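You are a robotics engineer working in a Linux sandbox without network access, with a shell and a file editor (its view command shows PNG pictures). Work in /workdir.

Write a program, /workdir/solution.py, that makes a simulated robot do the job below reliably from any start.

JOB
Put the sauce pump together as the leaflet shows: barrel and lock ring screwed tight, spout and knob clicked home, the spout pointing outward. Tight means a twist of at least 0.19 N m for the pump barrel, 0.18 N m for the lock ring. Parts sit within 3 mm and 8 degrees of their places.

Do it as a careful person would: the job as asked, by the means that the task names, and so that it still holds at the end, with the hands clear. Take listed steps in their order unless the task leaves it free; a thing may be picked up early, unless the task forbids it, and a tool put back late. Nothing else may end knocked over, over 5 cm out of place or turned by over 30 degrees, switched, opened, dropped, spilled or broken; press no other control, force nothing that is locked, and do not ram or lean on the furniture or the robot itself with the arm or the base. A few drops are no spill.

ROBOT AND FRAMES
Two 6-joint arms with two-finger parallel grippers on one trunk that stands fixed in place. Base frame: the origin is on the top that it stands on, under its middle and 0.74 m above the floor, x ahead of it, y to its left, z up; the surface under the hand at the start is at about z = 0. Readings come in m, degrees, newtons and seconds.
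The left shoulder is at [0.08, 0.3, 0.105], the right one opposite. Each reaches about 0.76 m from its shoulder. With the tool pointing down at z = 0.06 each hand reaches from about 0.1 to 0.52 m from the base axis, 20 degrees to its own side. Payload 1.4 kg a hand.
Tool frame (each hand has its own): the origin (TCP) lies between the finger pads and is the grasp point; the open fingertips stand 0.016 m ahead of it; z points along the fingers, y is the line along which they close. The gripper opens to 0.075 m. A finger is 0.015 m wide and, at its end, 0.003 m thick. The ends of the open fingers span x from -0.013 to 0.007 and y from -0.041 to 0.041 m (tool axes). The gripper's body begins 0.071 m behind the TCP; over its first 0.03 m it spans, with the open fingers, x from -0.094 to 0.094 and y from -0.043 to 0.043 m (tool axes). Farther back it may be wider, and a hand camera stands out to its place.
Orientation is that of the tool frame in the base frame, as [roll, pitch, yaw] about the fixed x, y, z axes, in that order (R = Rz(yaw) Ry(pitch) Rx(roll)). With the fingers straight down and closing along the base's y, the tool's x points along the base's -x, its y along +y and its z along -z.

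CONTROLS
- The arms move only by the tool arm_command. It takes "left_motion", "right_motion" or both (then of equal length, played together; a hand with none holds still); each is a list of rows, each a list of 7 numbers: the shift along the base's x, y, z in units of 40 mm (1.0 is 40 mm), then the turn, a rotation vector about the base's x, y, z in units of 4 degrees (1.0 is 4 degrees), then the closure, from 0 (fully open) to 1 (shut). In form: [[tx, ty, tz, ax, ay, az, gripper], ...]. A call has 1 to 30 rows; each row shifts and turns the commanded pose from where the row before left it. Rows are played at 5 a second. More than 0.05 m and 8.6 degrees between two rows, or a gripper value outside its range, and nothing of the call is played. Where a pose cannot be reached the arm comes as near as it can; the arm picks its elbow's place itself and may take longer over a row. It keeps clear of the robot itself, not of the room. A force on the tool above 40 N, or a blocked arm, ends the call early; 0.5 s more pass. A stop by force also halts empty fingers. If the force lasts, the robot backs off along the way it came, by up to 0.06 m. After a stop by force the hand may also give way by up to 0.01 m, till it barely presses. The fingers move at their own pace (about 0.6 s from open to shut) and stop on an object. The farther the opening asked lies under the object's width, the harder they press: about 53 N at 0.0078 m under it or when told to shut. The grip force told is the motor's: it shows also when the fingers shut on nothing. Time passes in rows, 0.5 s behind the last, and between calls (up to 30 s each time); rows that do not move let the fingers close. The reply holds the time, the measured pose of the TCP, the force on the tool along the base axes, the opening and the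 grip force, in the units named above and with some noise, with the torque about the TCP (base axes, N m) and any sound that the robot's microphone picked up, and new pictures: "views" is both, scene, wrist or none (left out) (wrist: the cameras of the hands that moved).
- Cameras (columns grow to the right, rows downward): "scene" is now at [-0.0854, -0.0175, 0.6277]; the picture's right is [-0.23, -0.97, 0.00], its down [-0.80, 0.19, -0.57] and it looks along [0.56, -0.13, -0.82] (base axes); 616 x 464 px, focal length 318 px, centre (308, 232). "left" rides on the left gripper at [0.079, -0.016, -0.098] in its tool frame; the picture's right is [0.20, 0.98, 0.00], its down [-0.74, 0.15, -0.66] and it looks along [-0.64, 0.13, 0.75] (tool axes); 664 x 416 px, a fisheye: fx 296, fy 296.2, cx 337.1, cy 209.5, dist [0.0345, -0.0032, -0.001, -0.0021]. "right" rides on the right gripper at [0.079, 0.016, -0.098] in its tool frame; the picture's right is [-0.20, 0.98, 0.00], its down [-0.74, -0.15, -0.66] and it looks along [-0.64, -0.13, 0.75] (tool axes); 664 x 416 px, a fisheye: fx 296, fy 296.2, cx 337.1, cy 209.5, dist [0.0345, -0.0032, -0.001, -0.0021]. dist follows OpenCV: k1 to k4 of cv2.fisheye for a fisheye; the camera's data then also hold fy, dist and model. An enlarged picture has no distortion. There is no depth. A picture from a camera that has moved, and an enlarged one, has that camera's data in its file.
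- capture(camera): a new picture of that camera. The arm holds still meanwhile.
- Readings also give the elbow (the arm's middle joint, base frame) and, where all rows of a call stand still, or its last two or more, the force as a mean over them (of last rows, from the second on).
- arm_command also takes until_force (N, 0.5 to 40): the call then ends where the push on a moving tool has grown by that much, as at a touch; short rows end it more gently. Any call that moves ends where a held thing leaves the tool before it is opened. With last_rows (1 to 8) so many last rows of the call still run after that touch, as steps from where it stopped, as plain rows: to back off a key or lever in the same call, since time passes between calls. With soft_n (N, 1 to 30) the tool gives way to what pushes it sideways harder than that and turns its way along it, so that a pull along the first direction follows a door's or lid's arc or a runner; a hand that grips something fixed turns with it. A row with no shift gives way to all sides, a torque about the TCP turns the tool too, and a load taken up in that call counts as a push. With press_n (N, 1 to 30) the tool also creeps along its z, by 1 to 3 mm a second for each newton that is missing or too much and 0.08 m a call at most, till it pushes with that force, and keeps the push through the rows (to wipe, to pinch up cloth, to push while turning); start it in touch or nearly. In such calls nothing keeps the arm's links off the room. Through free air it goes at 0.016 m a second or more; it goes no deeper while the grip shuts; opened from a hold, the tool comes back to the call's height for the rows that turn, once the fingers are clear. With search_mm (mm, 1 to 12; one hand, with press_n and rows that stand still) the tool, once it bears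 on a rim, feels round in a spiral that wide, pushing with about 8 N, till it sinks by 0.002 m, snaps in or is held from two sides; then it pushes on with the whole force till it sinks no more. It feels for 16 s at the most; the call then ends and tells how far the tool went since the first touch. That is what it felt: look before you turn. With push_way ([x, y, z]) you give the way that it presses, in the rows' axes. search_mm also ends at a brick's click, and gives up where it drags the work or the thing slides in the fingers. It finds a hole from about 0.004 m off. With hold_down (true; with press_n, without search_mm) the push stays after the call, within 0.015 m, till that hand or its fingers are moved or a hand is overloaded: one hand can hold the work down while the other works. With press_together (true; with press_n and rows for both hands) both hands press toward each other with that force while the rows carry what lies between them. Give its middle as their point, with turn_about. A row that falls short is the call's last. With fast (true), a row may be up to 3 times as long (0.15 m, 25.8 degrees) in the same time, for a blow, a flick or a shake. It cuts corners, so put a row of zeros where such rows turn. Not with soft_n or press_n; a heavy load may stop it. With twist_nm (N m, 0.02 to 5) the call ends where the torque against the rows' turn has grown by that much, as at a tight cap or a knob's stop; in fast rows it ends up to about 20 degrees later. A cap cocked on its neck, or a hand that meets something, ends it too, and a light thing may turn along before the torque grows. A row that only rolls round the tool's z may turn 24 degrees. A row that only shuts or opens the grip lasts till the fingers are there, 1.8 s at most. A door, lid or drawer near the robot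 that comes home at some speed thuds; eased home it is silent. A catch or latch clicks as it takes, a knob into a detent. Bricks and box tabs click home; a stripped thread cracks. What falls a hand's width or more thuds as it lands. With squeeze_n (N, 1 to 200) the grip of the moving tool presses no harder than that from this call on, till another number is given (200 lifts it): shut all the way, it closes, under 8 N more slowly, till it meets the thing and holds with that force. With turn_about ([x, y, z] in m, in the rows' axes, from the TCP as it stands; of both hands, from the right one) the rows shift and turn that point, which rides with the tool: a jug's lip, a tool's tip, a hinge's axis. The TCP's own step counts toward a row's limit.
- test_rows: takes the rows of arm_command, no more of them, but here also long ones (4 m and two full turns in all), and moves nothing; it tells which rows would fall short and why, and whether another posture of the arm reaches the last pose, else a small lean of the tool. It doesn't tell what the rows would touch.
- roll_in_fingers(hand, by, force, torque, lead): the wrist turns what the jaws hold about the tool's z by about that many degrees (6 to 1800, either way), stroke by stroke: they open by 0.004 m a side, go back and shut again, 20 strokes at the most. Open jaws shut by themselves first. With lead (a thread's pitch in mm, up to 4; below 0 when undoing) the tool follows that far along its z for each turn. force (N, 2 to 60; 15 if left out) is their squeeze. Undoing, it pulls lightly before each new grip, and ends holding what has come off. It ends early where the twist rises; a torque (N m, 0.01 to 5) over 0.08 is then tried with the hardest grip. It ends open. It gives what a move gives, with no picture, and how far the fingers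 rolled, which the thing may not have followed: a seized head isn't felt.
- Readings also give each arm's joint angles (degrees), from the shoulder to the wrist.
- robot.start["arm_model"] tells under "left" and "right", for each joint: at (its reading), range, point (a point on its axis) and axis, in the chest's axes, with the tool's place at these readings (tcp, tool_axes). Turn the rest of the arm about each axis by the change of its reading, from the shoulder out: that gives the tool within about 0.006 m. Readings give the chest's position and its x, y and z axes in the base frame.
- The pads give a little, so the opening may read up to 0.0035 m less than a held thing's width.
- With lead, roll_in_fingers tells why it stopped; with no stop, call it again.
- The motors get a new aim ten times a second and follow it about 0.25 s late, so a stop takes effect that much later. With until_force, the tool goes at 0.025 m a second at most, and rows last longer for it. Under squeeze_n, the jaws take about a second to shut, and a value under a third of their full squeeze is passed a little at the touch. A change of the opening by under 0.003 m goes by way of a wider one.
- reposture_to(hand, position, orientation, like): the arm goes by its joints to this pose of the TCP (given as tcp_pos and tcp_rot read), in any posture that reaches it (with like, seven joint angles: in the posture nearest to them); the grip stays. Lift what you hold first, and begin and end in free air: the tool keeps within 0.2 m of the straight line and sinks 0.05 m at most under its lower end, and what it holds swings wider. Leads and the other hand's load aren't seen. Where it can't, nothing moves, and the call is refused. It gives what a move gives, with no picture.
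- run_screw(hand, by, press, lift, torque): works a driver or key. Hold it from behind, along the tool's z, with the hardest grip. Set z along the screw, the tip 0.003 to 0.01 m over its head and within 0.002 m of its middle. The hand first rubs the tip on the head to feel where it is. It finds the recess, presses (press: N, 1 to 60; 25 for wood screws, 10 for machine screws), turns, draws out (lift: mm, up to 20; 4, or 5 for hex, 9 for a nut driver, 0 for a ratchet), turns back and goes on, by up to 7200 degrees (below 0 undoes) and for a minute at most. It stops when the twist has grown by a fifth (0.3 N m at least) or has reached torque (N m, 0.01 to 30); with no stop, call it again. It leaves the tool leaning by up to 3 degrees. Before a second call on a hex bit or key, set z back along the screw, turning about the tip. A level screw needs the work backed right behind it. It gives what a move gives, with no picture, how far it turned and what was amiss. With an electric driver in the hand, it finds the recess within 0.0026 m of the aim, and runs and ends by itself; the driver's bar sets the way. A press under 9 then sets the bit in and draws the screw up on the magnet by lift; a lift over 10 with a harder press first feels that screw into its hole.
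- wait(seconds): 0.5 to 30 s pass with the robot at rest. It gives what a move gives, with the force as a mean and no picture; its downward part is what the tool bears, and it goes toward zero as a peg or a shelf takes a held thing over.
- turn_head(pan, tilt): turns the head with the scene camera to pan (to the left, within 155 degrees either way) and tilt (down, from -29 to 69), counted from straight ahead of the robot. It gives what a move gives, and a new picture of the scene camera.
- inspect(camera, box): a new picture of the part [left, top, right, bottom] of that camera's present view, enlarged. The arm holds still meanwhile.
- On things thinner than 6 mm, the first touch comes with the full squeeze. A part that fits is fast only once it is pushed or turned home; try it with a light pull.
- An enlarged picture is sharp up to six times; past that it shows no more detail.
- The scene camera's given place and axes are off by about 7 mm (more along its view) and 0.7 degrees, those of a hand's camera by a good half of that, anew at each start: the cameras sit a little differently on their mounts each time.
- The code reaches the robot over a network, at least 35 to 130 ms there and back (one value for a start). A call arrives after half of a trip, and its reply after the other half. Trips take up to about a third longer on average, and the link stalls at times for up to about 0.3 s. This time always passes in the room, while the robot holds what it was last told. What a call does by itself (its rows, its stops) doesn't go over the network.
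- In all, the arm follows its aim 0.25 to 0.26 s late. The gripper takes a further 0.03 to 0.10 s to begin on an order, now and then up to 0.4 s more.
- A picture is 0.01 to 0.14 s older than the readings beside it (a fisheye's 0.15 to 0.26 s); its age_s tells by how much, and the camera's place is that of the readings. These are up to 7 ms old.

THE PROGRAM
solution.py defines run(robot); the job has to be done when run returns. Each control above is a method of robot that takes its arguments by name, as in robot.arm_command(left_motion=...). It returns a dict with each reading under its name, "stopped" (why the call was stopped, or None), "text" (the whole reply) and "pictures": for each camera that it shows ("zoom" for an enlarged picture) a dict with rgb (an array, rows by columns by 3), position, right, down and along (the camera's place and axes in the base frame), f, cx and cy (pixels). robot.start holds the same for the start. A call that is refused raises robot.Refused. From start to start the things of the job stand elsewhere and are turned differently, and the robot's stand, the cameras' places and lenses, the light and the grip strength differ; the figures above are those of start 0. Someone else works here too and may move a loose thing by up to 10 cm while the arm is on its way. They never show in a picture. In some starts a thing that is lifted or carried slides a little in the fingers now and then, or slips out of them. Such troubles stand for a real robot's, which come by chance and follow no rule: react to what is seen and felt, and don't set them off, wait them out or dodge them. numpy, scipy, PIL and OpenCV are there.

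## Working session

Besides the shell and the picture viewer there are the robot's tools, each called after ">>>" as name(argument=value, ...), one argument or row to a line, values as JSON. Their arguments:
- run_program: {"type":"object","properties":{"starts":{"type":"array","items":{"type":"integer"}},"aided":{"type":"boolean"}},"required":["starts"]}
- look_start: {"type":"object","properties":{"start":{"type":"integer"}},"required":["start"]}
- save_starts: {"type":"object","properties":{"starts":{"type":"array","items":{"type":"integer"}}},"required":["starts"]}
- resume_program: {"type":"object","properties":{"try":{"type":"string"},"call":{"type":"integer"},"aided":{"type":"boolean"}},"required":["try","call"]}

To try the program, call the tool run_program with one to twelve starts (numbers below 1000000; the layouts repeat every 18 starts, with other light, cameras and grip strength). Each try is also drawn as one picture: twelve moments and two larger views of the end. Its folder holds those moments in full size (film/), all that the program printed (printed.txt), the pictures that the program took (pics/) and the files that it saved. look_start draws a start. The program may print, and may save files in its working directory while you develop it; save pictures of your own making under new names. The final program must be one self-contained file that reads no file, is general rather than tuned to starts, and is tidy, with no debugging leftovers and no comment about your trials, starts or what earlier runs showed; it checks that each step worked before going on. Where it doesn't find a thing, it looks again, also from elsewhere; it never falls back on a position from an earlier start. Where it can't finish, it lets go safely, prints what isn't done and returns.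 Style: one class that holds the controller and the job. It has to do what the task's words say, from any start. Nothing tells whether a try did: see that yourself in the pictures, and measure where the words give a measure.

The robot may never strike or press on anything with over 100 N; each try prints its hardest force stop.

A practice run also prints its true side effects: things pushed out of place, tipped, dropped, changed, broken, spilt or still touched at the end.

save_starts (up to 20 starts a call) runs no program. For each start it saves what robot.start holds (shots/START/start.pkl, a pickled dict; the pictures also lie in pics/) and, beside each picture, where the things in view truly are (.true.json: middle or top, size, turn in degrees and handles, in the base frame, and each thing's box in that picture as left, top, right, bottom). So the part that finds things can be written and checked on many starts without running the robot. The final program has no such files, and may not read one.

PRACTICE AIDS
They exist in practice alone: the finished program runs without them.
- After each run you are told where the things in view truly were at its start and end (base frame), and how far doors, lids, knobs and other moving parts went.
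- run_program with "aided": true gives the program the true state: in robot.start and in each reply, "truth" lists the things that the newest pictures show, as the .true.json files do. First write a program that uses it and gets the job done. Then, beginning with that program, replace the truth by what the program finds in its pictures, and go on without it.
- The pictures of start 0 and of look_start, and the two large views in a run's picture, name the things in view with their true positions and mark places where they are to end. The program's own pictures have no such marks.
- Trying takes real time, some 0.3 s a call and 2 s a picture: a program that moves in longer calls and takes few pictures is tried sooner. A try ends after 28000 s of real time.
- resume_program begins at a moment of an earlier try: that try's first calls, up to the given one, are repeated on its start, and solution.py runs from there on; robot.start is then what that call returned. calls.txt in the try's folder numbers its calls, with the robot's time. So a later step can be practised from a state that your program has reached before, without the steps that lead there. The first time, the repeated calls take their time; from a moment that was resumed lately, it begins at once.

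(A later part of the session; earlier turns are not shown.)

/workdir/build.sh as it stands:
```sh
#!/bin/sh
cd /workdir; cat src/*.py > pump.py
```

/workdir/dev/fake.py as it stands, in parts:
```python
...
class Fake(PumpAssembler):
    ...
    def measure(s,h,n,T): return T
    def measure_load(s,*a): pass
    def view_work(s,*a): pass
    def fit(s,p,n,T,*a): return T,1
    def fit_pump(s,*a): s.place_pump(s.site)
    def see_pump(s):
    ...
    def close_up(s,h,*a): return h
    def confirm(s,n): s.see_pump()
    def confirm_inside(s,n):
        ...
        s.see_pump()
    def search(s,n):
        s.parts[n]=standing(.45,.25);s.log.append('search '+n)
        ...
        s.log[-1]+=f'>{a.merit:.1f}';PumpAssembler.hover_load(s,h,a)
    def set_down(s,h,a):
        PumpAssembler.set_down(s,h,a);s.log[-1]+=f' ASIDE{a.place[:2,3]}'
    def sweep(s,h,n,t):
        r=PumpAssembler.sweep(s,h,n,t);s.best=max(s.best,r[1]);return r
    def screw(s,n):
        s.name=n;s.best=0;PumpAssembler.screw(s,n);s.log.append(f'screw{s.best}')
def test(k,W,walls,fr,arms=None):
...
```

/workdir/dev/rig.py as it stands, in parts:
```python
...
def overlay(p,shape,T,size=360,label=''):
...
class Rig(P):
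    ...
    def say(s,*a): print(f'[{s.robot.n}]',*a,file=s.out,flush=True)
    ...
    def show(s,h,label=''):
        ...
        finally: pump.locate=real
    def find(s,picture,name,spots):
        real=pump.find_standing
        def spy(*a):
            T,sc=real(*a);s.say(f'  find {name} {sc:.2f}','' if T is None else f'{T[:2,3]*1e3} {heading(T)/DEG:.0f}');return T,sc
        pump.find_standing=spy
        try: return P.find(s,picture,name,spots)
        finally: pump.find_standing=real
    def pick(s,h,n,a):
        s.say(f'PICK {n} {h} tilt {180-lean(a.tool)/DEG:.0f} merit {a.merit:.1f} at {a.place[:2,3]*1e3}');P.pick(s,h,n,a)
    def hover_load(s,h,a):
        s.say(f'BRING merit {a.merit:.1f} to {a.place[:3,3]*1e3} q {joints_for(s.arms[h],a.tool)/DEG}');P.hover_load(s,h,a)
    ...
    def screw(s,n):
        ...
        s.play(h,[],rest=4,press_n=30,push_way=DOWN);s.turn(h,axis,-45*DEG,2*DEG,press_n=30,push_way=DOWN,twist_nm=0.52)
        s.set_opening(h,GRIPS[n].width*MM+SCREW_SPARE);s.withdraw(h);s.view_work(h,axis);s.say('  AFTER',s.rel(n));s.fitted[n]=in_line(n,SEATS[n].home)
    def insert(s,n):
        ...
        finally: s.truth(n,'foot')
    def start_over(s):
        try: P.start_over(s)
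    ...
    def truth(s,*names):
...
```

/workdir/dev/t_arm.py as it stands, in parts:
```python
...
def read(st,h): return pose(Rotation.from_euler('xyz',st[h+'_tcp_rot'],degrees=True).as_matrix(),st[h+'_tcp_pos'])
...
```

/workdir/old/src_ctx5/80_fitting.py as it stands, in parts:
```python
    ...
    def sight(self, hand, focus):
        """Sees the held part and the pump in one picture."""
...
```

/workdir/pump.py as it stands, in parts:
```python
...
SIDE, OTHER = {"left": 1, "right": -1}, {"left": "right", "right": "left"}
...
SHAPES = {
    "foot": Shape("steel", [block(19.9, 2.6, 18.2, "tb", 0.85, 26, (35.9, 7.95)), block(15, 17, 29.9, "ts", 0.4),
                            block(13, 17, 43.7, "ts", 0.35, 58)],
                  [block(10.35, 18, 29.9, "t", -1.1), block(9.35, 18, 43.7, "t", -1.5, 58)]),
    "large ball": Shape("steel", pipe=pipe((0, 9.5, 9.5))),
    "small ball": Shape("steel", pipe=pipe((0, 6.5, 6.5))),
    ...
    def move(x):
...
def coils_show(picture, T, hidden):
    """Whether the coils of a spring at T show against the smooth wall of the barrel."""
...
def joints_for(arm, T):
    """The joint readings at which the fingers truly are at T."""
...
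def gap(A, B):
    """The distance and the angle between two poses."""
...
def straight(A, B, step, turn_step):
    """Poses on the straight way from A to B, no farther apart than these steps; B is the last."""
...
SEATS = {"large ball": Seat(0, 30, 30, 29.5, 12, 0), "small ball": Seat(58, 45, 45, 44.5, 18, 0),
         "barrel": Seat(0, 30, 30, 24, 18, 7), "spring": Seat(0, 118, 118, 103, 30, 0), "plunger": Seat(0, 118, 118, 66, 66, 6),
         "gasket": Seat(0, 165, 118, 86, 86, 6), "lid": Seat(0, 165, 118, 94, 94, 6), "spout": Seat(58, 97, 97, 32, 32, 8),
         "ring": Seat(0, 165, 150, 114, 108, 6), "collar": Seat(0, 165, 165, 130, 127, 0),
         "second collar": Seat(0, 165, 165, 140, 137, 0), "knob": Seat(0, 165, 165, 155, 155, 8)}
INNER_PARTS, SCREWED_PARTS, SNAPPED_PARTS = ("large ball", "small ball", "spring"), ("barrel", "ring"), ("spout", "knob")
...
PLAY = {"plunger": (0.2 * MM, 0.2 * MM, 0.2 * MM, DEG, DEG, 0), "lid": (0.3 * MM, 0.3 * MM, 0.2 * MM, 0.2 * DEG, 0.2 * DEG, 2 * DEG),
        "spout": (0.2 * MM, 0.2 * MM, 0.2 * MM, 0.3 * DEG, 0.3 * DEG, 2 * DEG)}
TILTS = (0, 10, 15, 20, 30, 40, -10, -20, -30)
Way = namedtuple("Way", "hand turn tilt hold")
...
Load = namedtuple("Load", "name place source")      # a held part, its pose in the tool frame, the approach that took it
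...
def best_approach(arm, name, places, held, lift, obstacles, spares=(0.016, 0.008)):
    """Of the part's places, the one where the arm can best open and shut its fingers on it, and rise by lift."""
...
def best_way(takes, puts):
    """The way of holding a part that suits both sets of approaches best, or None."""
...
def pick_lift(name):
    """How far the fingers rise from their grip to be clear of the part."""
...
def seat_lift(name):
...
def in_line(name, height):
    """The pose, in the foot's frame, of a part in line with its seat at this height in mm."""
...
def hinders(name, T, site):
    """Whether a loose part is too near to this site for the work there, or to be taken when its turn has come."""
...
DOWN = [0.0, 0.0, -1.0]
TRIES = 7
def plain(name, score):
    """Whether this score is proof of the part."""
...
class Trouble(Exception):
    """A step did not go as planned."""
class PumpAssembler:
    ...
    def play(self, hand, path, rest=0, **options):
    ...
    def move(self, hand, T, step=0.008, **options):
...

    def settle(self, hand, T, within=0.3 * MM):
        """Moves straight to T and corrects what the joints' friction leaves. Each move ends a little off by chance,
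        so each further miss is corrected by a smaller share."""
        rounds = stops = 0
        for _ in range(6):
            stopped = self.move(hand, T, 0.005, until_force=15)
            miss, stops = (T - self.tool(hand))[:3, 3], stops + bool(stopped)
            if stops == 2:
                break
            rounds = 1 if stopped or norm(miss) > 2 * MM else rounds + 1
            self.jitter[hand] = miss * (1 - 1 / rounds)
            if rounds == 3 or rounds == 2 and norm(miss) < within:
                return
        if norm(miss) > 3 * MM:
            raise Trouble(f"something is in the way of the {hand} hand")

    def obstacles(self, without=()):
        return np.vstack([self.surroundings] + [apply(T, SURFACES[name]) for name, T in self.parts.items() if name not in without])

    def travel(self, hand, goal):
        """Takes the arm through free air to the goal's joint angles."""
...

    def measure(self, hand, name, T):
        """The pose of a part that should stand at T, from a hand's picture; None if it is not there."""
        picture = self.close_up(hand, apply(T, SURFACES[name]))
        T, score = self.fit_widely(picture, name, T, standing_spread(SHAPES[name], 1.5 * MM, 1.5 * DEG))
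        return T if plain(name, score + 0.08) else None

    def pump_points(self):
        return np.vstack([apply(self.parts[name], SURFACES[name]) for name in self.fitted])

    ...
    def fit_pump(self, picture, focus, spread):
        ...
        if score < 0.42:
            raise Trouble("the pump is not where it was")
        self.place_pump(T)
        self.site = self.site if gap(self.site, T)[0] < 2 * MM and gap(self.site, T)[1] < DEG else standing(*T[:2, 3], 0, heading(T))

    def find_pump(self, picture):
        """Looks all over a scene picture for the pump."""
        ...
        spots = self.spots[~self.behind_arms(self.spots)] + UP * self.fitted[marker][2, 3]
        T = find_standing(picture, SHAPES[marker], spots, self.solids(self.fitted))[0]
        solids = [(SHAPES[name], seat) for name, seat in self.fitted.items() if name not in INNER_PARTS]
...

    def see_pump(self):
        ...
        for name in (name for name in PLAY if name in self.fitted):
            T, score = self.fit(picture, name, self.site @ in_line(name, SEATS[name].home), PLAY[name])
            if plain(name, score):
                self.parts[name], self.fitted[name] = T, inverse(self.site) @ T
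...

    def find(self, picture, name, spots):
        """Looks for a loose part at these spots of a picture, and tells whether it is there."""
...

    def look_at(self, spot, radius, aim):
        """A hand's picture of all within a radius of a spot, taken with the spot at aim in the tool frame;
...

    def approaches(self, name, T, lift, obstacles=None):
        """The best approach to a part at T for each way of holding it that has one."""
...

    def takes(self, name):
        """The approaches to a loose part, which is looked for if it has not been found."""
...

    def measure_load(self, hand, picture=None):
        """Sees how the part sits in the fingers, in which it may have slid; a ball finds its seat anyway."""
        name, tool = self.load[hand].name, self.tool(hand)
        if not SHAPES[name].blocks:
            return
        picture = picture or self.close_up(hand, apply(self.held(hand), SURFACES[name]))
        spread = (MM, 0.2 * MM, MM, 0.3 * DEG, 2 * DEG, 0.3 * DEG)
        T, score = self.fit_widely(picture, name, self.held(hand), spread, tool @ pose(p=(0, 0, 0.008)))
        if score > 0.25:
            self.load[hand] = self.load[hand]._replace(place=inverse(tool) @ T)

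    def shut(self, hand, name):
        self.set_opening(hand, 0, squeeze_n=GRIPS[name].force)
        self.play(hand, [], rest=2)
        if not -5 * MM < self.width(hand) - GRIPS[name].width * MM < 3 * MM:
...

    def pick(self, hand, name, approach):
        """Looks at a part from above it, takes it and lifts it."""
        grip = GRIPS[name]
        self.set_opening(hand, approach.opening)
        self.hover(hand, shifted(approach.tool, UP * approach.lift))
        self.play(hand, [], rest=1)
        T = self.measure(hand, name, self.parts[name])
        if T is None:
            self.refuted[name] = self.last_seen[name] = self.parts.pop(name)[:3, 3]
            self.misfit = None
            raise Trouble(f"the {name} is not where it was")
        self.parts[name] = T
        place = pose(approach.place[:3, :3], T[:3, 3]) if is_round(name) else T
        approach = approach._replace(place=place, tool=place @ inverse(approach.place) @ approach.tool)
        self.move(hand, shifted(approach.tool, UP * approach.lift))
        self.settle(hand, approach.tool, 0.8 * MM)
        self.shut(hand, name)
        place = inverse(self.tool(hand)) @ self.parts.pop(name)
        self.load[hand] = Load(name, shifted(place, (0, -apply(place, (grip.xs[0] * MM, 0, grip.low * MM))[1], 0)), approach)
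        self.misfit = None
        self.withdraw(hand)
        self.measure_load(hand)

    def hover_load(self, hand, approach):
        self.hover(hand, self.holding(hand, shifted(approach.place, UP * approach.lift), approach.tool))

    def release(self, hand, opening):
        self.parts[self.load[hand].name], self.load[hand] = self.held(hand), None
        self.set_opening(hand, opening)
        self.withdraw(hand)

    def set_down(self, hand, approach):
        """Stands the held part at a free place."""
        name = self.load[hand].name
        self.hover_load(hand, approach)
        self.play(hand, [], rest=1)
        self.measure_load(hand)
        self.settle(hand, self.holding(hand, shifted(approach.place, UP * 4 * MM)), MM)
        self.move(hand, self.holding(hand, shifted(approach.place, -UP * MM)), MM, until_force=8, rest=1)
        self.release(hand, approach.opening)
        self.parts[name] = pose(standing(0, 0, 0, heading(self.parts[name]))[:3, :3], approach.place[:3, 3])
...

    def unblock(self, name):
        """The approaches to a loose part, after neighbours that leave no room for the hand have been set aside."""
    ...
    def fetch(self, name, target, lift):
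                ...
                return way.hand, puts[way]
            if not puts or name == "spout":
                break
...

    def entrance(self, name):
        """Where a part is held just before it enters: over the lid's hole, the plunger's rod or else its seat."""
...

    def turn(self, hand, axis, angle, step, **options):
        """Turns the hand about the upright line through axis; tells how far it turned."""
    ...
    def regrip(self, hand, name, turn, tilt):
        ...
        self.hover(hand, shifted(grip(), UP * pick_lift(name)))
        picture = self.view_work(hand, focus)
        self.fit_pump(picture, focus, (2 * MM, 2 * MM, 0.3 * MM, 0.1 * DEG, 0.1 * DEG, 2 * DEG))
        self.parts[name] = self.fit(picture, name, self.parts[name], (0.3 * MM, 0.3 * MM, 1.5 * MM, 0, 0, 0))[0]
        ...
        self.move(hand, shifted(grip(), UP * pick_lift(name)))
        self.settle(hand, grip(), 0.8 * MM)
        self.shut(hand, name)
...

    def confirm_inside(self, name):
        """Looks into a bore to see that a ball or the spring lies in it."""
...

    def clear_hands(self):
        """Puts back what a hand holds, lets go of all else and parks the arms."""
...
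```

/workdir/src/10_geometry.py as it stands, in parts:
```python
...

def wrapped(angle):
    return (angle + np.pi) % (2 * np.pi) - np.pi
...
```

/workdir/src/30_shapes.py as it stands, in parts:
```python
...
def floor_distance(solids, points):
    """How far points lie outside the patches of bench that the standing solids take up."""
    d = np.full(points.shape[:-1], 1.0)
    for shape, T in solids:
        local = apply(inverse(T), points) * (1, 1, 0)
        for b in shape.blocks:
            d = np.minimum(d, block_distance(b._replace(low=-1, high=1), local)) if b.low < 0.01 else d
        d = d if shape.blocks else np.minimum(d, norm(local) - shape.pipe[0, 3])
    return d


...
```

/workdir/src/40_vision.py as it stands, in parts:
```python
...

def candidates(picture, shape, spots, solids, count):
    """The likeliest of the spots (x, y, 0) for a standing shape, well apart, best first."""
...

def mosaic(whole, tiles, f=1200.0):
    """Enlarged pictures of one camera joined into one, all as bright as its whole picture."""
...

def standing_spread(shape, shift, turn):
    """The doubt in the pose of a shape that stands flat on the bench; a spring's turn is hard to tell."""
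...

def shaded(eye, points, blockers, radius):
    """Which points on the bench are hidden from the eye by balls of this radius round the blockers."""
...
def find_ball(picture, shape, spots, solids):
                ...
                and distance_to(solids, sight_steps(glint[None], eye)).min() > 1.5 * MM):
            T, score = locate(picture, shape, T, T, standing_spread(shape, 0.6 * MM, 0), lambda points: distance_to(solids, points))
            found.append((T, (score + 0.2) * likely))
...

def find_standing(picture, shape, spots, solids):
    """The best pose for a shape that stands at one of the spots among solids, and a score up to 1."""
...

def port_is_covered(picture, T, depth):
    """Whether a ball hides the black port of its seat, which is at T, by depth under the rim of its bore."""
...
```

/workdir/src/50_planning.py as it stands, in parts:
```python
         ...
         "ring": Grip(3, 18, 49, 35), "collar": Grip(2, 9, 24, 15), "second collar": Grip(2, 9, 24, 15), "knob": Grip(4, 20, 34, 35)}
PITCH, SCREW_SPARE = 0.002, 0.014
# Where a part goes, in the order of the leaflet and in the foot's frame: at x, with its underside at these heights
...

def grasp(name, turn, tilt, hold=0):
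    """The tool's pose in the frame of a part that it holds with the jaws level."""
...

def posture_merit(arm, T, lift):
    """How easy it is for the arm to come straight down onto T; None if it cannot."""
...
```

```bash
cd /workdir && grep -h "LOWER \(spout\|knob\)" runs/03[679]*/log.txt | sed 's/.*LOWER \([a-z]*\) \([A-Za-z]*\) \[[^]]*\] \([a-z]*\) *p.*/\1 \2 \3/' | sort | uniq -c; grep -h "heard" runs/03[679]*/log.txt | grep -o "heard: [a-z ,]*" | sort | uniq -c
python3 - <<'E'
import re
def sub(f,a,b,n=1):
    s=open(f).read();assert s.count(a)==n,(f,a,s.count(a));open(f,'w').write(s.replace(a,b))
g='src/10_geometry.py'
sub(g,'''def wrapped(angle):''','''def has_fallen(T):
    return lean(T) > 60 * DEG


def footing(T):
    """The level frame of a part that rests at T; the axis of a fallen part lies along its x."""
    return standing(*T[:3, 3], np.arctan2(T[1, 2], T[0, 2]) if has_fallen(T) else heading(T))


def wrapped(angle):''')
f='src/30_shapes.py'
sub(f,'''    """How far points lie outside the patches of bench that the standing solids take up."""
    d = np.full(points.shape[:-1], 1.0)
    for shape, T in solids:
        local = apply(inverse(T), points) * (1, 1, 0)
        for b in shape.blocks:
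            d = np.minimum(d, block_distance(b._replace(low=-1, high=1), local)) if b.low < 0.01 else d
        d = d if shape.blocks else np.minimum(d, norm(local) - shape.pipe[0, 3])
    return d
''','''    """How far points lie outside the patches of bench that the solids take up."""
    d = np.full(points.shape[:-1], 1.0)
    for shape, T in solids:
        if shape.blocks and not has_fallen(T):
            for b in (b for b in shape.blocks if b.low < 0.01):
                d = np.minimum(d, block_distance(b._replace(low=-1, high=1), apply(inverse(T), points)))
        else:
            d = np.minimum(d, distance(shape._replace(bores=()), apply(inverse(T), points + UP * 0.008)))
    return d
''')
v='src/40_vision.py'
s=open(v).read()
a=s.index('def candidates(');b=s.index('def mosaic(')
s=s[:a]+'''def candidates(picture, shape, rest, spots, solids, count):
    """The likeliest poses, with their scores, for a shape whose resting pose is shifted to one of the spots."""
    probes, core, eye = apply(rest, colour_probes(shape)), round_core(shape), picture["pose"][:3, 3]
    edges, masks = search_maps(picture, spots)
    mask = masks[shape.colour].astype(np.float32)
    colour = sum(np.nan_to_num(sample(mask, project(picture, spots + probe))) for probe in probes) / len(probes)
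    keep = colour > 0.3
    keep[keep] = floor_distance(solids, spots[keep]) > 0.7 * core.blocks[0].radius
    spots, score = spots[keep], np.minimum(colour[keep] / 0.7, 1)
    cells = np.floor(spots[:, 0] / 0.06) * 100 + np.floor(spots[:, 1] / 0.06)
    for inside in (cells == cell for cell in np.unique(cells)):
        middle = spots[inside].mean(0)
        points, tangents = outline(core, apply(inverse(rest), eye - middle), 0.005)
        points, tangents = apply(rest, points), tangents @ rest[:3, :3].T
        normals = edge_normals(picture, points + middle, tangents)[1]
        score[inside] *= agreement(edges, project(picture, spots[inside, None] + points), normals).mean(1)
    best = []
    while len(best) < count and score.max(initial=0) > 0.1:
        spot = spots[score.argmax()]
        if (distance_to(solids, sight_steps(spot + probes, eye)).min(1) > 0).mean() > 0.4:
            best.append((shifted(rest, spot), score.max()))
        score[norm(spots - spot) < 0.008] = 0
    return best


def best_turn(picture, shape, T):
    """The pose T, turned about its own z as fits the picture best."""
    picture = window(picture, T[None, :3, 3], extent(shape))
    field = blurred(edge_field(picture["rgb"], 1.0), max(0.7, 1.2 * MM * pixels_per_metre(picture, T[:3, 3])))
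    points, tangents = outline(shape, UP, 0.005)
    poses = [T @ standing(0, 0, 0, turn) for turn in np.arange(0, 360, 2) * DEG]
    return max(poses, key=lambda T: agreement(field, *edge_normals(picture, apply(T, points), tangents @ T[:3, :3].T)).mean())


'''+s[b:]
a=s.index('def standing_spread(');b=s.index('def shaded(')
s=s[:a]+'''def resting_spread(shape, T, shift, turn):
    """The doubt, along and about the axes of its footing, in the pose of a shape that rests on the bench at T.
    A spring's turn about its own axis is hard to tell."""
    if has_fallen(T):
        return np.array([1.5 * shift, 1.5 * shift, 0.3 * MM, DEG if shape.wire is None else 25 * DEG, 0.3 * DEG, turn])
    round_shape = all(b.x == 0 for b in shape.blocks) and (shape.pipe is None or len(shape.pipe) == 1)
    return np.array([shift, shift, 0, 0, 0, 25 * DEG if shape.wire is not None else 0 if round_shape else turn])


'''+s[b:]
s=s.replace('standing_spread(shape, 0.6 * MM, 0)','resting_spread(shape, T, 0.6 * MM, 0)')
a=s.index('def find_standing(');b=s.index('def port_is_covered(')
s=s[:a]+'''def find_resting(picture, shape, spots, solids, rests=(np.eye(4),)):
    """The best pose for a shape that rests in one of these poses at one of the spots among solids, and a score up to 1."""
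    if not shape.blocks:
        return find_ball(picture, shape, spots, solids)
    guesses = [guess for rest in rests for guess in candidates(picture, shape, rest, spots, solids, 5 if len(rests) == 1 else 1)]
    found = [(None, 0.0)]
    for T, _ in sorted(guesses, key=lambda guess: -guess[1])[:8]:
        spread = resting_spread(shape, T, 1.5 * MM, 3 * DEG)
        if shape.wire is not None or spread[5] and not has_fallen(T):
            T = best_turn(picture, shape, T)
        found.append(locate(picture, shape, T, footing(T), spread, lambda points: distance_to(solids, points)))
    return max(found, key=lambda f: f[1])


'''+s[b:]
open(v,'w').write(s)

p='src/50_planning.py'
sub(p,'''PITCH, SCREW_SPARE =''','''# How far a part leans when it has fallen over (degrees), and at which height on its axis the fingers then take it (mm).
Fall = namedtuple("Fall", "lean hold")
FALLS = {"barrel": Fall(85.4, 86), "spring": Fall(90, 26), "plunger": Fall(96, 68), "spout": Fall(90, 72),
         "ring": Fall(90, 10), "collar": Fall(90, 5), "second collar": Fall(90, 5), "knob": Fall(90, 9)}
PITCH, SCREW_SPARE =''')
s=open(p).read()
a=s.index('def grasp(');b=s.index('def posture_merit(')
s=s[:a]+'''def bottom(name, T):
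    return apply(T, SURFACES[name])[:, 2].min()


def fallen_poses(name):
    """The poses in which a part may lie on the bench with its middle over the origin."""
    rests = [pose(rot_y(FALLS[name].lean * DEG) @ rot_z(roll * DEG)) for roll in ((0,) if is_round(name) else (-87, 87))]
    rests = [shifted(T, (-top(name) / 2, 0, -bottom(name, T))) for T in rests]
    return [standing(0, 0, 0, yaw * DEG) @ T for T in rests for yaw in range(0, 360, 5)]


def pinch(R, point, low):
    """The tool's pose with these axes at which the fingers lie on a point and reach down to the height low."""
    height = low - min(R[2] @ (x, 0, FINGER_TIP) for x in (-0.005, 0.005))
    along = (point[2] - height + R[2, 0] * MM) / R[2, 2]
    return pose(R, point - R @ (-MM, 0, along))


def grasp(name, turn, tilt, hold=0):
    """The tool's pose in the frame of a standing part that it holds with the jaws level."""
    grip = GRIPS[name]
    middle = (grip.low + min(grip.high, grip.low + 20)) / 2
    return pinch(tool_axes(turn * DEG, tilt * DEG), np.array([grip.xs[hold], 0, middle]) * MM, grip.low * MM)


def grasps(name, T):
    """The tool's poses in the frame of a part that rests at T, by turn, tilt and hold. On a fallen part the fingers
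    lean toward its base, so that they still come from above when it has been stood up."""
    if not has_fallen(T):
        return {key: grasp(name, *key) for key in product(GRIPS[name].turns, TILTS, range(len(GRIPS[name].xs)))}
    point, along = apply(T, UP * FALLS[name].hold * MM), heading(footing(T))
    return {(turn, 90 - abs(tilt), 0): inverse(T) @ pinch(tool_axes(along + turn * DEG, tilt * DEG), point, max(point[2] - 0.01, 2.5 * MM))
            for turn, tilt in ((180, 40), (180, 32), (180, 24), (0, -32), (0, -24))}


def off_bench(T):
    """The tool pose T, raised as far as the gripper's body needs to keep off the bench."""
    return shifted(T, UP * max(6 * MM - apply(T, HAND_CORNERS)[:, 2].min(), 0))


def turned_copies(name, T):
    """The poses that are as good as T for this part."""
    return [T @ standing(0, 0, 0, yaw * DEG) for yaw in (range(0, 360, 15) if is_round(name) and not has_fallen(T) else (0,))]


'''+s[b:]
open(p,'w').write(s)
E
```

```text
     22 knob True snap
      2 spout False 
      1 spout True 
     23 spout True snap
     45 heard: snap
      1 heard: thud
```

```bash
cd /workdir && python3 - <<'E'
def sub(f,a,b,n=1):
    s=open(f).read();assert s.count(a)==n,(f,a,s.count(a));open(f,'w').write(s.replace(a,b))
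def between(f,a,b,new):
    s=open(f).read();i=s.index(a);j=s.index(b,i) if b else len(s);open(f,'w').write(s[:i]+new+s[j:])
c='src/60_controller.py'
between(c,'    def settle(','    def obstacles(','''    def settle(self, hand, T, within=0.3 * MM):
        """Moves straight to T, corrects what the joints' friction leaves and tells whether the hand is there. Each move
        ends a little off by chance, so each further miss is corrected by a smaller share."""
        rounds = stops = 0
        for _ in range(6):
            stopped = self.move(hand, T, 0.005, until_force=15)
            miss, stops = (T - self.tool(hand))[:3, 3], stops + bool(stopped)
            if stops == 2:
                break
            rounds = 1 if stopped or norm(miss) > 2 * MM else rounds + 1
            self.jitter[hand] = miss * (1 - 1 / rounds)
            if rounds == 3 or rounds == 2 and norm(miss) < within:
                break
        return norm(miss) < 3 * MM

    def reach(self, hand, T, within=0.3 * MM):
        if not self.settle(hand, T, within):
            raise Trouble(f"something is in the way of the {hand} hand")

''')
between(c,'    def measure(self','    def pump_points(','''    def measure(self, hand, name, T):
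        """The pose of a part that should rest at T, from a hand's picture; None if it is not there."""
        picture = self.close_up(hand, apply(T, SURFACES[name]))
        T, score = self.fit_widely(picture, name, T, resting_spread(SHAPES[name], T, 1.5 * MM, 1.5 * DEG), footing(T))
        return T if plain(name, score + 0.08) else None

''')
sub(c,'''            raise Trouble("the pump is not where it was")
        self.place_pump(T)
''','''            raise Trouble("the pump is not where it was")
        if "lid" in self.fitted and "spout" not in self.fitted and gap(self.site, T)[1] > DEG:
            T = self.foot_under_lid(picture, T)
        self.place_pump(T)
''')
sub(c,'''    def find_pump(self''','''    def foot_under_lid(self, picture, T):
        """The foot's pose if the pump seems to have turned to T; until the spout is in, the lid may turn alone."""
        self.place_pump(T)
        unturned = T @ standing(0, 0, 0, heading(self.site) - heading(T))
        foot, score = self.fit_widely(picture, "foot", unturned, (0, 0, 0, 0, 0, 3 * DEG))
        foot = foot if plain("foot", score) else unturned
        self.fitted["lid"] = inverse(foot) @ self.parts["lid"]
        return foot

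    def find_pump(self''')
sub(c,'T = find_standing(picture, SHAPES[marker]','T = find_resting(picture, SHAPES[marker]')
sub(c,'''            T, score = self.fit(picture, name, self.site @ in_line(name, SEATS[name].home), PLAY[name])
''','''            seat = in_line(name, SEATS[name].home) @ standing(0, 0, 0, heading(self.fitted[name]))
            T, score = self.fit(picture, name, self.site @ seat, PLAY[name])
''')
between(c,'    def find(self','    def look_at(','''    def find_spout(self, picture):
        """The best pose for the spout in its stand, in which it sags toward its hook, and the score."""
        stand = self.parts["stand"] @ standing(0, 0, 4 * MM)
        return max((self.fit(picture, "spout", T @ pose(rot_y(2 * DEG), (-MM, 0, 0)), (0.7 * MM, 0.7 * MM, 0.3 * MM, 0.01, 0.01, 0.1))
                    for T in (stand, best_turn(picture, SHAPES["spout"], stand))), key=lambda fit: fit[1])

    def find(self, picture, name, spots):
        """Looks for a loose part at these spots of a picture, and tells whether it is there. One that has been lost
        may have fallen over."""
        solids, T, score = self.solids([name, "spout"] if name == "stand" else [name]), None, 0.0
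        if name != "spout":
            T, score = find_resting(picture, SHAPES[name], spots, solids)
        elif "stand" in self.parts:
            T, score = self.find_spout(picture)
        if name in FALLS and name in self.last_seen and not plain(name, score - 0.1):
            near = spots[np.argsort(norm(spots - self.last_seen[name]))[:15000]]
            T, score = max((T, score), find_resting(picture, SHAPES[name], near, solids, fallen_poses(name)), key=lambda fit: fit[1])
        if plain(name, score):
            self.parts[name] = T
        return plain(name, score)

    def lose(self, name):
        self.last_seen[name] = self.parts.pop(name)[:3, 3]
        self.fitted.pop(name, None)

    def take_stock(self, picture):
        """Finds the loose parts in a scene picture. One that is not found is forgotten unless its place is hidden."""
        seen = self.spots[~self.behind_arms(self.spots)]
        for name in (name for name in SEARCH_ORDER if name not in self.fitted and name != self.misfit):
            spots = seen[norm(seen - self.refuted.get(name, UP)) > 0.01]
            if not self.find(picture, name, spots) and name in self.parts and not self.unseen(self.parts[name][:3, 3], [name]):
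                self.lose(name)

''')
h='src/70_handling.py'
between(h,'    def approaches(','    def takes(','''    def approaches(self, name, T, lift, obstacles=None, holds=None):
        """The best approach to a part at T for each way of holding it that has one."""
        obstacles, places = self.obstacles([name]) if obstacles is None else obstacles, turned_copies(name, T)
        ways = {Way(hand, *key): best_approach(self.arms[hand], name, places, held, lift, obstacles)
                for hand, (key, held) in product(SIDE, (holds or grasps(name, T)).items())}
        return {way: approach._replace(merit=approach.merit - self.setbacks * self.chance.uniform())
                for way, approach in ways.items() if approach}

''')
between(h,'    def measure_load(','    def shut(','''    def measure_load(self, hand, picture=None):
        """Sees how the part sits in the fingers, in which it may have slid, and tells whether it shows there.
        A ball finds its seat anyway."""
        name, tool = self.load[hand].name, self.tool(hand)
        if not SHAPES[name].blocks:
            return True
        picture = picture or self.close_up(hand, apply(self.held(hand), SURFACES[name]))
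        spread = (MM, 0.2 * MM, MM, 0.3 * DEG, 2 * DEG, 0.3 * DEG)
        T, score = self.fit_widely(picture, name, self.held(hand), spread, tool @ pose(p=(0, 0, 0.008)))
        if score > 0.3:
            self.load[hand] = self.load[hand]._replace(place=inverse(tool) @ T)
        return score > 0.3

''')
between(h,'    def pick(','    def unblock(','''    def pick(self, hand, name, approach):
        """Looks at a part from above it, takes it and lifts it."""
        grip = GRIPS[name]
        self.set_opening(hand, approach.opening)
        self.hover(hand, shifted(approach.tool, UP * approach.lift))
        self.play(hand, [], rest=1)
        expected, T = self.parts[name], self.measure(hand, name, self.parts[name])
        if T is None:
            self.lose(name)
            self.refuted[name], self.misfit = expected[:3, 3], None
            raise Trouble(f"the {name} is not where it was")
        self.parts[name] = T
        change = pose(p=(T - expected)[:3, 3]) if is_round(name) and not has_fallen(T) else footing(T) @ inverse(footing(expected))
        approach = approach._replace(place=change @ approach.place, tool=change @ approach.tool)
        self.move(hand, shifted(approach.tool, UP * approach.lift))
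        self.reach(hand, approach.tool, 0.8 * MM)
        self.shut(hand, name)
        place = inverse(self.tool(hand)) @ self.parts.pop(name)
        self.load[hand] = Load(name, shifted(place, (0, -apply(place, (grip.xs[0] * MM, 0, grip.low * MM))[1], 0)), approach)
        self.misfit = None
        self.withdraw(hand)
        self.measure_load(hand)

    def hover_load(self, hand, approach):
        self.hover(hand, self.holding(hand, shifted(approach.place, UP * approach.lift), approach.tool))

    def release(self, hand, opening):
        """Lets go of the held part and withdraws; a hand that leans far backs away from it first."""
        self.parts[self.load[hand].name], self.load[hand] = self.held(hand), None
        self.set_opening(hand, opening)
        if lean(self.tool(hand)) < 142 * DEG:
            self.move(hand, self.tool(hand) @ pose(p=(0, 0, -0.035)), 0.005)
        self.withdraw(hand)

    def set_down(self, hand, approach):
        """Puts the held part on a free place, or the spout in its stand."""
        name, place = self.load[hand].name, approach.place
        self.hover(hand, shifted(approach.tool, UP * approach.lift))
        self.play(hand, [], rest=1)
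        seen = self.measure_load(hand)
        if not (seen and name == "spout" and not has_fallen(place) and self.put_in(hand, lambda: self.sight_stand(hand, place), 6)):
            T = approach.tool @ self.load[hand].place
            tool = off_bench(shifted(approach.tool, np.r_[(place - T)[:2, 3], bottom(name, place) - bottom(name, T)]))
            self.settle(hand, shifted(tool, UP * 5 * MM), MM)
            self.move(hand, shifted(tool, -UP * MM), MM, until_force=8, rest=1)
        self.release(hand, approach.opening)
        self.parts[name] = pose(place[:3, :3] @ rot_z(heading(inverse(place) @ self.parts[name])), place[:3, 3])
        T = self.measure(hand, name, self.parts[name])
        if T is None:
            self.lose(name)
            raise Trouble(f"the {name} does not rest where it was put")
        self.parts[name] = T

    def free_places(self, name, avoid):
        """Standing poses with room round the part, out of the pump's way and in easy reach; the best first."""
        if name == "spout":
            return [self.parts["stand"] @ standing(0, 0, 4 * MM, yaw * DEG) for yaw in sorted(range(-180, 180, 15), key=abs)]
        others, body = self.obstacles([name]), SURFACES[name][::5]
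        low, tall = (cKDTree(others[others[:, 2] > z, :2]) for z in (-1, 0.05))
        best, found = np.array([0.3, 0.12 * np.sign(self.parts[name][1, 3])]), []
        for x, y, yaw in product(np.arange(0.12, 0.46, 0.03), np.arange(-0.36, 0.37, 0.03), range(0, 360, 360 if is_round(name) else 60)):
            T = standing(x, y, 0, yaw * DEG)
            points = apply(T, body)[:, :2]
            room, hand_room = low.query(points)[0].min(), (low if top(name) > 0.05 else tall).query(points)[0].min()
            if room > 0.02 and norm(points - avoid[:2]).min() > 0.1 and (name == "foot" or not hinders(name, T, self.site)):
                found.append((norm(T[:2, 3] - best) + 5 * max(0.03 - room, 0) + 4 * max(0.06 - hand_room, 0) + 0.05 * self.chance.uniform(), T))
        return [T for _, T in sorted(found, key=lambda entry: entry[0])[:50]]

    def set_aside(self, name, onward=None, avoid=np.ones(3)):
        """Stands a part on a free place away from the spot to avoid; if the approaches to its next place are given,
        on one that suits them."""
        takes = self.unblock(name)
        holds = {key: off_bench(held) for key, held in grasps(name, self.parts[name]).items()}
        for place in self.free_places(name, avoid):
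            puts = self.approaches(name, place, pick_lift(name), holds=holds)
            way = best_way(takes, puts)
            if way and (onward is None or best_way(self.approaches(name, place, pick_lift(name)), onward)):
                self.pick(way.hand, name, takes[way])
                return self.set_down(way.hand, puts[way])
        raise Trouble(f"there is no place to which the {name} can be moved")

''')
sub(h,'''            if not puts or name == "spout":''','''            if not puts:''')
f='src/80_fitting.py'
between(f,'    def entrance(','    def turn(','''    def route(self, name):
        """The poses through which a part goes to its seat. The first is just before it enters: over the lid's hole,
        the plunger's rod or else the seat itself."""
        seat = SEATS[name]
        entrance, end = self.at_seat(name, seat.entry + 3), self.at_seat(name, seat.let_go)
        if name == "spout":
            entrance[:2, 3] = apply(self.parts["lid"], (seat.x * MM, 0, 0))[:2]
            return [entrance, shifted(entrance, -UP * 8 * MM), shifted(end, UP * 18 * MM), end]
        if seat.entry >= SEATS["ring"].entry:
            entrance[:2, 3] = apply(self.parts["plunger"], UP * top("plunger"))[:2]
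        return [entrance, shifted(entrance, -UP * 8 * MM), end] if seat.entry - seat.let_go > 10 else [entrance, end]

    def view_work(self, hand, focus, points):
        """A hand's picture of those of the points that lie round the focus, and of what the hand holds."""
        self.play(hand, [], rest=2)
        load = [apply(self.held(hand), SURFACES[self.load[hand].name])] if self.load[hand] else []
        picture = self.close_up(hand, np.vstack([points[norm(points - focus) < 0.08], *load]))
        if load and not (self.measure_load(hand, picture) and lean(self.held(hand)) < 20 * DEG):
            raise Trouble(f"the {self.load[hand].name} has turned in the fingers")
        return picture

    def sight_seat(self, hand):
        """The held part's route to its seat, from a picture that shows both."""
        name = self.load[hand].name
        focus = self.route(name)[0][:3, 3]
        self.fit_pump(self.view_work(hand, focus, self.pump_points()), focus, (MM, MM, 0.3 * MM, 0.1 * DEG, 0.1 * DEG, 0.3 * DEG))
        return self.route(name)

    def sight_stand(self, hand, place):
        """The held spout's route into its stand, where it is to be turned like place, from a picture that shows both."""
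        stand = self.parts["stand"]
        picture = self.view_work(hand, stand[:3, 3], apply(stand, SURFACES["stand"]))
        stand, score = self.fit_widely(picture, "stand", stand, (MM, MM, 0.3 * MM, 0, 0, DEG))
        self.parts["stand"] = stand if plain("stand", score) else self.parts["stand"]
        return [pose(place[:3, :3], self.parts["stand"][:3, 3] + UP * height * MM) for height in (36, 28, 4)]

    def align(self, hand, sight):
        """Takes the held part to the start of the route that sight gives, and gives the route."""
        for _ in range(5):
            route = sight()
            goal = self.holding(hand, route[0])
            shift, turn = gap(self.tool(hand), goal)
            self.reach(hand, goal)
            if shift < 2 * MM and turn < 2 * DEG:
                return route
        raise Trouble(f"the {self.load[hand].name} cannot be lined up")

    def lower(self, hand, route, force, feel):
        """Lowers the held part along a route, pushing with force unless that is 0, and tells whether it has arrived.
        Where it sticks, it may feel for the way in."""
        beyond, slack = 2 * MM * bool(force), (4 if self.load[hand].name in SNAPPED_PARTS else 2) * MM
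        for T in route[1:]:
            if (self.held(hand) - T)[2, 3] > -beyond:
                self.move(hand, self.holding(hand, shifted(T, -UP * beyond)), 1.5 * MM, until_force=max(force, 6), rest=2)
            if feel and (self.held(hand) - T)[2, 3] > slack:
                self.play(hand, [], rest=2, press_n=5, search_mm=3, push_way=DOWN)
                left = max((self.held(hand) - T)[2, 3] + beyond, 0)
                self.move(hand, shifted(self.tool(hand), -UP * left), 1.5 * MM, until_force=max(force, 6), rest=2)
            miss = (self.held(hand) - T)[:3, 3]
            if miss[2] > slack or norm(miss[:2]) > 4 * MM:
                return "snap" in self.sounds
        return True

    def put_in(self, hand, sight, force):
        """Lines the held part up and lowers it, again and feeling its way if it sticks; tells whether it went in."""
        for attempt in range(5):
            route, self.sounds = self.align(hand, sight), ""
            if self.lower(hand, route, force, feel=attempt > 0):
                return True
            self.move(hand, shifted(self.tool(hand), UP * (route[0] - self.held(hand))[2, 3]), 0.003)
        return False

    def note_fitted(self, name):
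        """Notes a part as sitting where it comes to rest when it is put in; the spout sets the lid straight."""
        for part in (name, "lid") if name == "spout" else (name,):
            self.fitted[part] = in_line(part, SEATS[part].let_go if part in SCREWED_PARTS else SEATS[part].home)
        self.place_pump(self.parts["foot"])

    def insert(self, name):
        """Takes a part and puts it on its seat."""
        hand, put = self.fetch(name, self.at_seat(name, SEATS[name].let_go), seat_lift(name))
        self.hover_load(hand, put)
        if not self.put_in(hand, lambda: self.sight_seat(hand), SEATS[name].force):
            raise Trouble(f"the {name} does not go in")
        for push in (18, 28):
            if name in SNAPPED_PARTS and "snap" not in self.sounds:
                self.play(hand, [], rest=10, press_n=push, push_way=DOWN)
        self.release(hand, put.opening)
        self.note_fitted(name)

''')
sub(f,'picture = self.view_work(hand, focus)\n','picture = self.view_work(hand, focus, self.pump_points())\n')
sub(f,'self.settle(hand, grip(), 0.8 * MM)','self.reach(hand, grip(), 0.8 * MM)')
j='src/90_job.py'
between(j,'    def confirm_inside(','    def clear_hands(','''    def lies_inside(self, name):
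        """Looks into a bore to see whether a ball or the spring lies in it; if not, it counts as lost."""
        for _ in range(3):
            mouth, T = self.at_seat(name, SEATS[name].entry)[:3, 3], self.parts[name]
            picture = self.look_at(mouth, 0.03, (0.052, -0.016, 0.04))
            inside = picture is None or (coils_show(picture, T, self.hiding(INNER_PARTS)) if name == "spring"
                                         else port_is_covered(picture, T, mouth[2] - T[2, 3]))
            self.see_pump()
            if inside:
                return True
        self.lose(name)
        return False

    def sits_right(self, name):
        """Looks whether a part sits as noted. If not, it counts as a misfit where it is seen on the pump, or else as lost."""
        if name in INNER_PARTS:
            return self.lies_inside(name)
        spread = np.array([0.3 * MM, 0.3 * MM, 2 * MM, DEG, DEG, 0 if is_round(name) else 2 * DEG])
        height, picture = self.fitted[name][2, 3] / MM, self.see_pump()
        for look in range(3):
            if look:
                picture = self.look_at(self.parts[name][:3, 3], 0.05, (0, 0, 0.09)) or picture
                self.fit_pump(picture, self.parts[name][:3, 3], (MM, MM, 0.3 * MM, 0.1 * DEG, 0.1 * DEG, 0.3 * DEG))
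            T, score = self.fit_widely(picture, name, self.parts[name], spread)
            shift, turn = gap(T, self.at_seat(name, height))
            if score > 0.35 and shift < 2.5 * MM and (lean(T) if is_round(name) else turn) < 6 * DEG:
                return True
        self.lose(name)
        T, score = max((self.fit_widely(picture, name, self.at_seat(name, height), spread * (4, 4, 1, 3, 3, 3))
                        for height in range(SEATS[name].home, SEATS[name].clear + 1, 8)), key=lambda fit: fit[1])
        if plain(name, score):
            self.parts[name], self.misfit = T, name
        return False

    def install(self, name):
        if name not in self.parts:
            self.note_fitted(name)      # a part that is lost may have dropped into place
            self.sits_right(name)
        if self.setbacks:
            self.lay_foot()
        if name not in self.fitted:
            self.insert(name)
        if name in SCREWED_PARTS:
            self.screw(name)
        if not self.sits_right(name):
            raise Trouble(f"the {name} does not sit right")

''')
E
./build.sh; grep -n "standing_spread\|find_standing\|best_heading\|entrance(\|confirm" pump.py
```

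```text
(no output)
```

```bash
cd /workdir && cat > dev/ed.py <<'E'
def sub(f,a,b,n=1):
    s=open(f).read();assert s.count(a)==n,(f,a,s.count(a));open(f,'w').write(s.replace(a,b))
def between(f,a,b,new):
    s=open(f).read();i=s.index(a);j=s.index(b,i) if b else len(s);open(f,'w').write(s[:i]+new+s[j:])
G,C2,S,PA,V,P,C,H,F,J=[f'/workdir/src/{n}.py' for n in ('10_geometry','20_calibration','30_shapes','35_parts','40_vision','50_planning','60_controller','70_handling','80_fitting','90_job')]
E
python3 - <<'E'
import sys;sys.path.insert(0,'dev')
from ed import *
sub(P,'TILTS = (0,','''SPOUT_IN_STAND = pose(rot_y(2 * DEG), (-MM, 0, 4 * MM))       # it sags toward its hook
TILTS = (0,''')
between(C,'    def find_spout(','    def find(self','''    def find_spout(self, picture):
        """The best pose for the spout in its stand, and its score."""
        stand, spread = self.parts["stand"], (0.7 * MM, 0.7 * MM, 0.3 * MM, 0.01, 0.01, 0.1)
        return max((self.fit(picture, "spout", T @ SPOUT_IN_STAND, spread) for T in (stand, best_turn(picture, SHAPES["spout"], stand))),
                   key=lambda fit: fit[1])

''')
sub(H,'''standing(0, 0, 4 * MM, yaw * DEG) for yaw in sorted''','''standing(0, 0, 0, yaw * DEG) @ SPOUT_IN_STAND for yaw in sorted''')
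sub(H,'''        seen = self.measure_load(hand)
        if not (seen and name == "spout" and not has_fallen(place) and self.put_in(hand, lambda: self.sight_stand(hand, place), 6)):
''','''        guided = self.measure_load(hand) and name == "spout" and not has_fallen(place) and self.setbacks < TRIES - 1
        if not (guided and self.put_in(hand, lambda: self.sight_stand(hand, place), 6)):
''')
between(J,'    def sits_right(','    def clear_hands(','''    def find_on_pump(self, picture, name):
        """Looks for a part at all heights over its seat. It is a misfit there, unless it rests on its thread."""
        seat, spread = SEATS[name], (1.2 * MM, 1.2 * MM, 2 * MM, 3 * DEG, 3 * DEG, 0 if is_round(name) else 6 * DEG)
        T, score = max((self.fit_widely(picture, name, self.at_seat(name, height), spread)
                        for height in range(seat.home, seat.clear + 1, 8)), key=lambda fit: fit[1])
        if plain(name, score) and name in SCREWED_PARTS and T[2, 3] < (seat.let_go + 2) * MM and lean(T) < 6 * DEG:
            self.parts[name], self.fitted[name] = T, in_line(name, T[2, 3] / MM)
        elif plain(name, score):
            self.parts[name], self.misfit = T, name

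    def sits_right(self, name):
        """Looks whether a part sits as noted; if not, it counts as lost unless it is seen elsewhere on the pump."""
        if name in INNER_PARTS:
            return self.lies_inside(name)
        spread = (0.3 * MM, 0.3 * MM, 2 * MM, DEG, DEG, 0 if is_round(name) else 2 * DEG)
        height, picture = self.fitted[name][2, 3] / MM, self.see_pump()
        for look in range(3):
            if look:
                picture = self.look_at(self.parts[name][:3, 3], 0.05, (0, 0, 0.09)) or picture
                self.fit_pump(picture, self.parts[name][:3, 3], (MM, MM, 0.3 * MM, 0.1 * DEG, 0.1 * DEG, 0.3 * DEG))
            T, score = self.fit_widely(picture, name, self.parts[name], spread)
            shift, turn = gap(T, self.at_seat(name, height))
            if score > 0.35 and shift < 2.5 * MM and (lean(T) if is_round(name) else turn) < 6 * DEG:
                return True
        if name in SNAPPED_PARTS and "snap" in self.sounds:
            return True
        self.lose(name)
        self.find_on_pump(picture, name)
        return False

    def install(self, name):
        if name not in self.parts and norm((self.last_seen[name] - self.at_seat(name, 0)[:3, 3])[:2]) < 0.06:
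            self.note_fitted(name)      # it may have dropped into place
            self.sits_right(name)
        if self.setbacks:
            self.lay_foot()
        if name not in self.fitted:
            self.insert(name)
        if name in SCREWED_PARTS:
            self.screw(name)
        if not self.sits_right(name):
            raise Trouble(f"the {name} does not sit right")

''')
R='/workdir/dev/rig.py'
between(R,'    def find(s,','    def pick(','''    def find(s,picture,name,spots):
        real=pump.find_resting
        def spy(*a):
            t=time.process_time();T,sc=real(*a);s.say(f'  find {name}{" fallen" if len(a)>4 else ""} {sc:.2f}','' if T is None else f'{T[:2,3]*1e3} {heading(footing(T))/DEG:.0f} {time.process_time()-t:.1f}s')
            if len(a)>4 and T is not None: cv2.imwrite(f'fallen_{s.robot.n:04d}_{name.replace(" ","_")}.jpg',overlay(picture,SHAPES[name],T,label=f'{s.robot.n} {name} {sc:.2f}')[...,::-1])
            return T,sc
        pump.find_resting=spy
        try: return P.find(s,picture,name,spots)
        finally: pump.find_resting=real
''')
between(R,'    def lower(','    def turn(','''    def set_down(s,h,a):
        s.say(f'SETDOWN merit {a.merit:.1f} to {a.place[:3,3]*1e3} tilt {180-lean(a.tool)/DEG:.0f} q {joints_for(s.arms[h],a.tool)/DEG}');P.set_down(s,h,a)
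    def lower(s,h,route,force,feel):
        n=s.load[h].name;s.say(f'  aligned {(s.held(h)-route[0])[:3,3]*1e3} lean {lean(s.held(h))/DEG:.1f}');ok=P.lower(s,h,route,force,feel)
        s.show(h,f'LOWER {n} {ok} {(s.held(h)-route[-1])[:3,3]*1e3} {s.sounds}');return ok
''')
between(R,'    def confirm(','    def start_over(','''    def sits_right(s,n):
        try: ok=P.sits_right(s,n);s.say('  SITS',n,ok);return ok
        finally: s.truth({'ring':'lock','second collar':'collar'}.get(n,n),'foot')
''')
sub(R,'s.view_work(h,axis)','s.view_work(h,axis,s.pump_points())')
K='/workdir/dev/fake.py'
sub(K,"def measure_load(s,*a): pass","def measure_load(s,*a): return True")
between(K,"    def confirm(s,n)","    def search(","    def sits_right(s,n): s.see_pump();return True\n")
sub(K,"def fit(s,p,n,T,*a): return T,1","def fit(s,p,n,T,*a): return T,1\n    def fit_pump(s,*a): pass")
sub(K,"PumpAssembler.set_down(s,h,a);s.log[-1]+=f' ASIDE{a.place[:2,3]}'","PumpAssembler.set_down(s,h,a);s.log[-1]+=f' ASIDE{a.place[:2,3]}t{180-lean(a.tool)/DEG:.0f}/{a.merit:.1f}'")
E
./build.sh; time python3 dev/fake.py 39/109 39/100 2>&1 | cut -c1-700 | head
```

```text
39/109 cpu28 rows3130 foot:r0/1.8 ASIDE[0.24 0.03]t0/2.7 | foot:l0/2.7 ASIDE[ 0.16 -0.06]t0/2.9 | SITE[ 0.16 -0.06]70 | large ba:r10/3.0>1.7 | small ba:r0/3.0>1.9 | barrel:l10/3.0>2.9 | screw180 | spring:l15/3.0>2.5 | plunger:l20/3.0>2.7 | gasket:l20/2.8>1.9 | lid:l20/2.4>1.7 | spout:r28/3.0>2.9 | ring:r15/2.7>2.0 | screw170 | collar:l20/2.9>2.1 | second c:r20/3.0>2.0 | knob:l20/3.0>2.7
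39/100 cpu30 rows3374 barrel:l0/2.9 ASIDE[0.3  0.18]t0/2.9 | foot:r10/2.7 ASIDE[ 0.15 -0.09]t10/2.6 | foot:l0/2.7 ASIDE[0.16 0.06]t0/2.8 | SITE[0.16 0.06]70 | large ba:l10/2.8>1.8 | small ba:r15/3.0>1.9 | barrel:l10/3.0>3.0 | screw180 | spring:l10/3.0>2.4 | plunger:l20/2.8>2.8 | gasket:l15/2.8>1.6 | lid:r20/2.4>1.5 | spout:r28/2.8>3.0 | ring:r15/2.1>1.9 | screw180 | collar:r20/2.7>2.0 | second c:l20/3.0>2.1 | knob:r20/2.8>2.7
real	0m58.186s
user	0m58.079s
sys	0m0.112s
```

```bash
cd /workdir && cat > dev/t_absent.py <<'E'
"""scores of a part at its seat when it is there and when it is not"""
import sys,re,glob,collections
sys.path[:0]=['/workdir','/workdir/dev']
from pump import *
from harness import *
np.set_printoptions(precision=2,suppress=True,linewidth=220)
out=collections.defaultdict(lambda:([],[],[]))
names=[n for n in SEATS if n not in INNER_PARTS]
for st in map(int,sys.argv[2:]):
    L=load(int(sys.argv[1]),st);cps={m[2]:int(m[1]) for m in re.finditer(r'\[(\d+)\] ## checkpoint (\S+)',open(L['dir']+'/log.txt').read())}
    order=list(cps)
    for n in names:
        k=n.replace(' ','_')
        if k not in cps or order[order.index(k)+1]=='clear_hands' and n!='knob': continue
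        for j,call in enumerate((cps[k],cps[order[order.index(k)+1]])):
            es=[e for e in L['log'] if e['n']<=call and e['name']=='inspect' and e['args']['camera']=='scene']
            e=es[-1];x=L['extra'][e['n']];p=dict(picture(L,e),pose=x['pose'])
            solids=[(SHAPES[a],T) for a,T in x['parts'].items() if a!=n];hid=lambda q:distance_to(solids,q)
            sp=np.array((0.3*MM,0.3*MM,2*MM,DEG,DEG,0 if is_round(n) else 2*DEG))
            T0=x['parts']['foot']@in_line(n,SEATS[n].home if j or n not in SCREWED_PARTS else SEATS[n].let_go)
            fits=[locate(p,SHAPES[n],T0,T0,sp*t,hid) for t in (1,3.5)];T,sc=fits[fits[1][1]>fits[0][1]+.05]
            out[n][j].append(sc if gap(T,T0)[0]<2.5*MM else -sc)
            if not j:
                sp=np.array((1.2*MM,1.2*MM,2*MM,3*DEG,3*DEG,0 if is_round(n) else 6*DEG))
                out[n][2].append(max(locate(p,SHAPES[n],T,T,sp*t,hid)[1] for t in (1,3.5) for T in [x['parts']['foot']@in_line(n,h) for h in range(SEATS[n].home,SEATS[n].clear+1,8)]))
for n,v in out.items(): print(n,'absent',np.array(v[0]),'present',np.array(v[1]),'absent-any',np.array(v[2]))
E
time python3 dev/t_absent.py 39 101 102 103 106 107 110 2>&1 | cut -c1-250 | head -20
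```

```text
Traceback (most recent call last):
  File "/workdir/dev/t_absent.py", line 21, in <module>
    fits=[locate(p,SHAPES[n],T0,T0,sp*t,hid) for t in (1,3.5)];T,sc=fits[fits[1][1]>fits[0][1]+.05]
                                                                    ~~~~^^^^^^^^^^^^^^^^^^^^^^^^^^^
TypeError: list indices must be integers or slices, not numpy.bool
real	0m1.401s
user	0m1.520s
sys	0m0.080s
```

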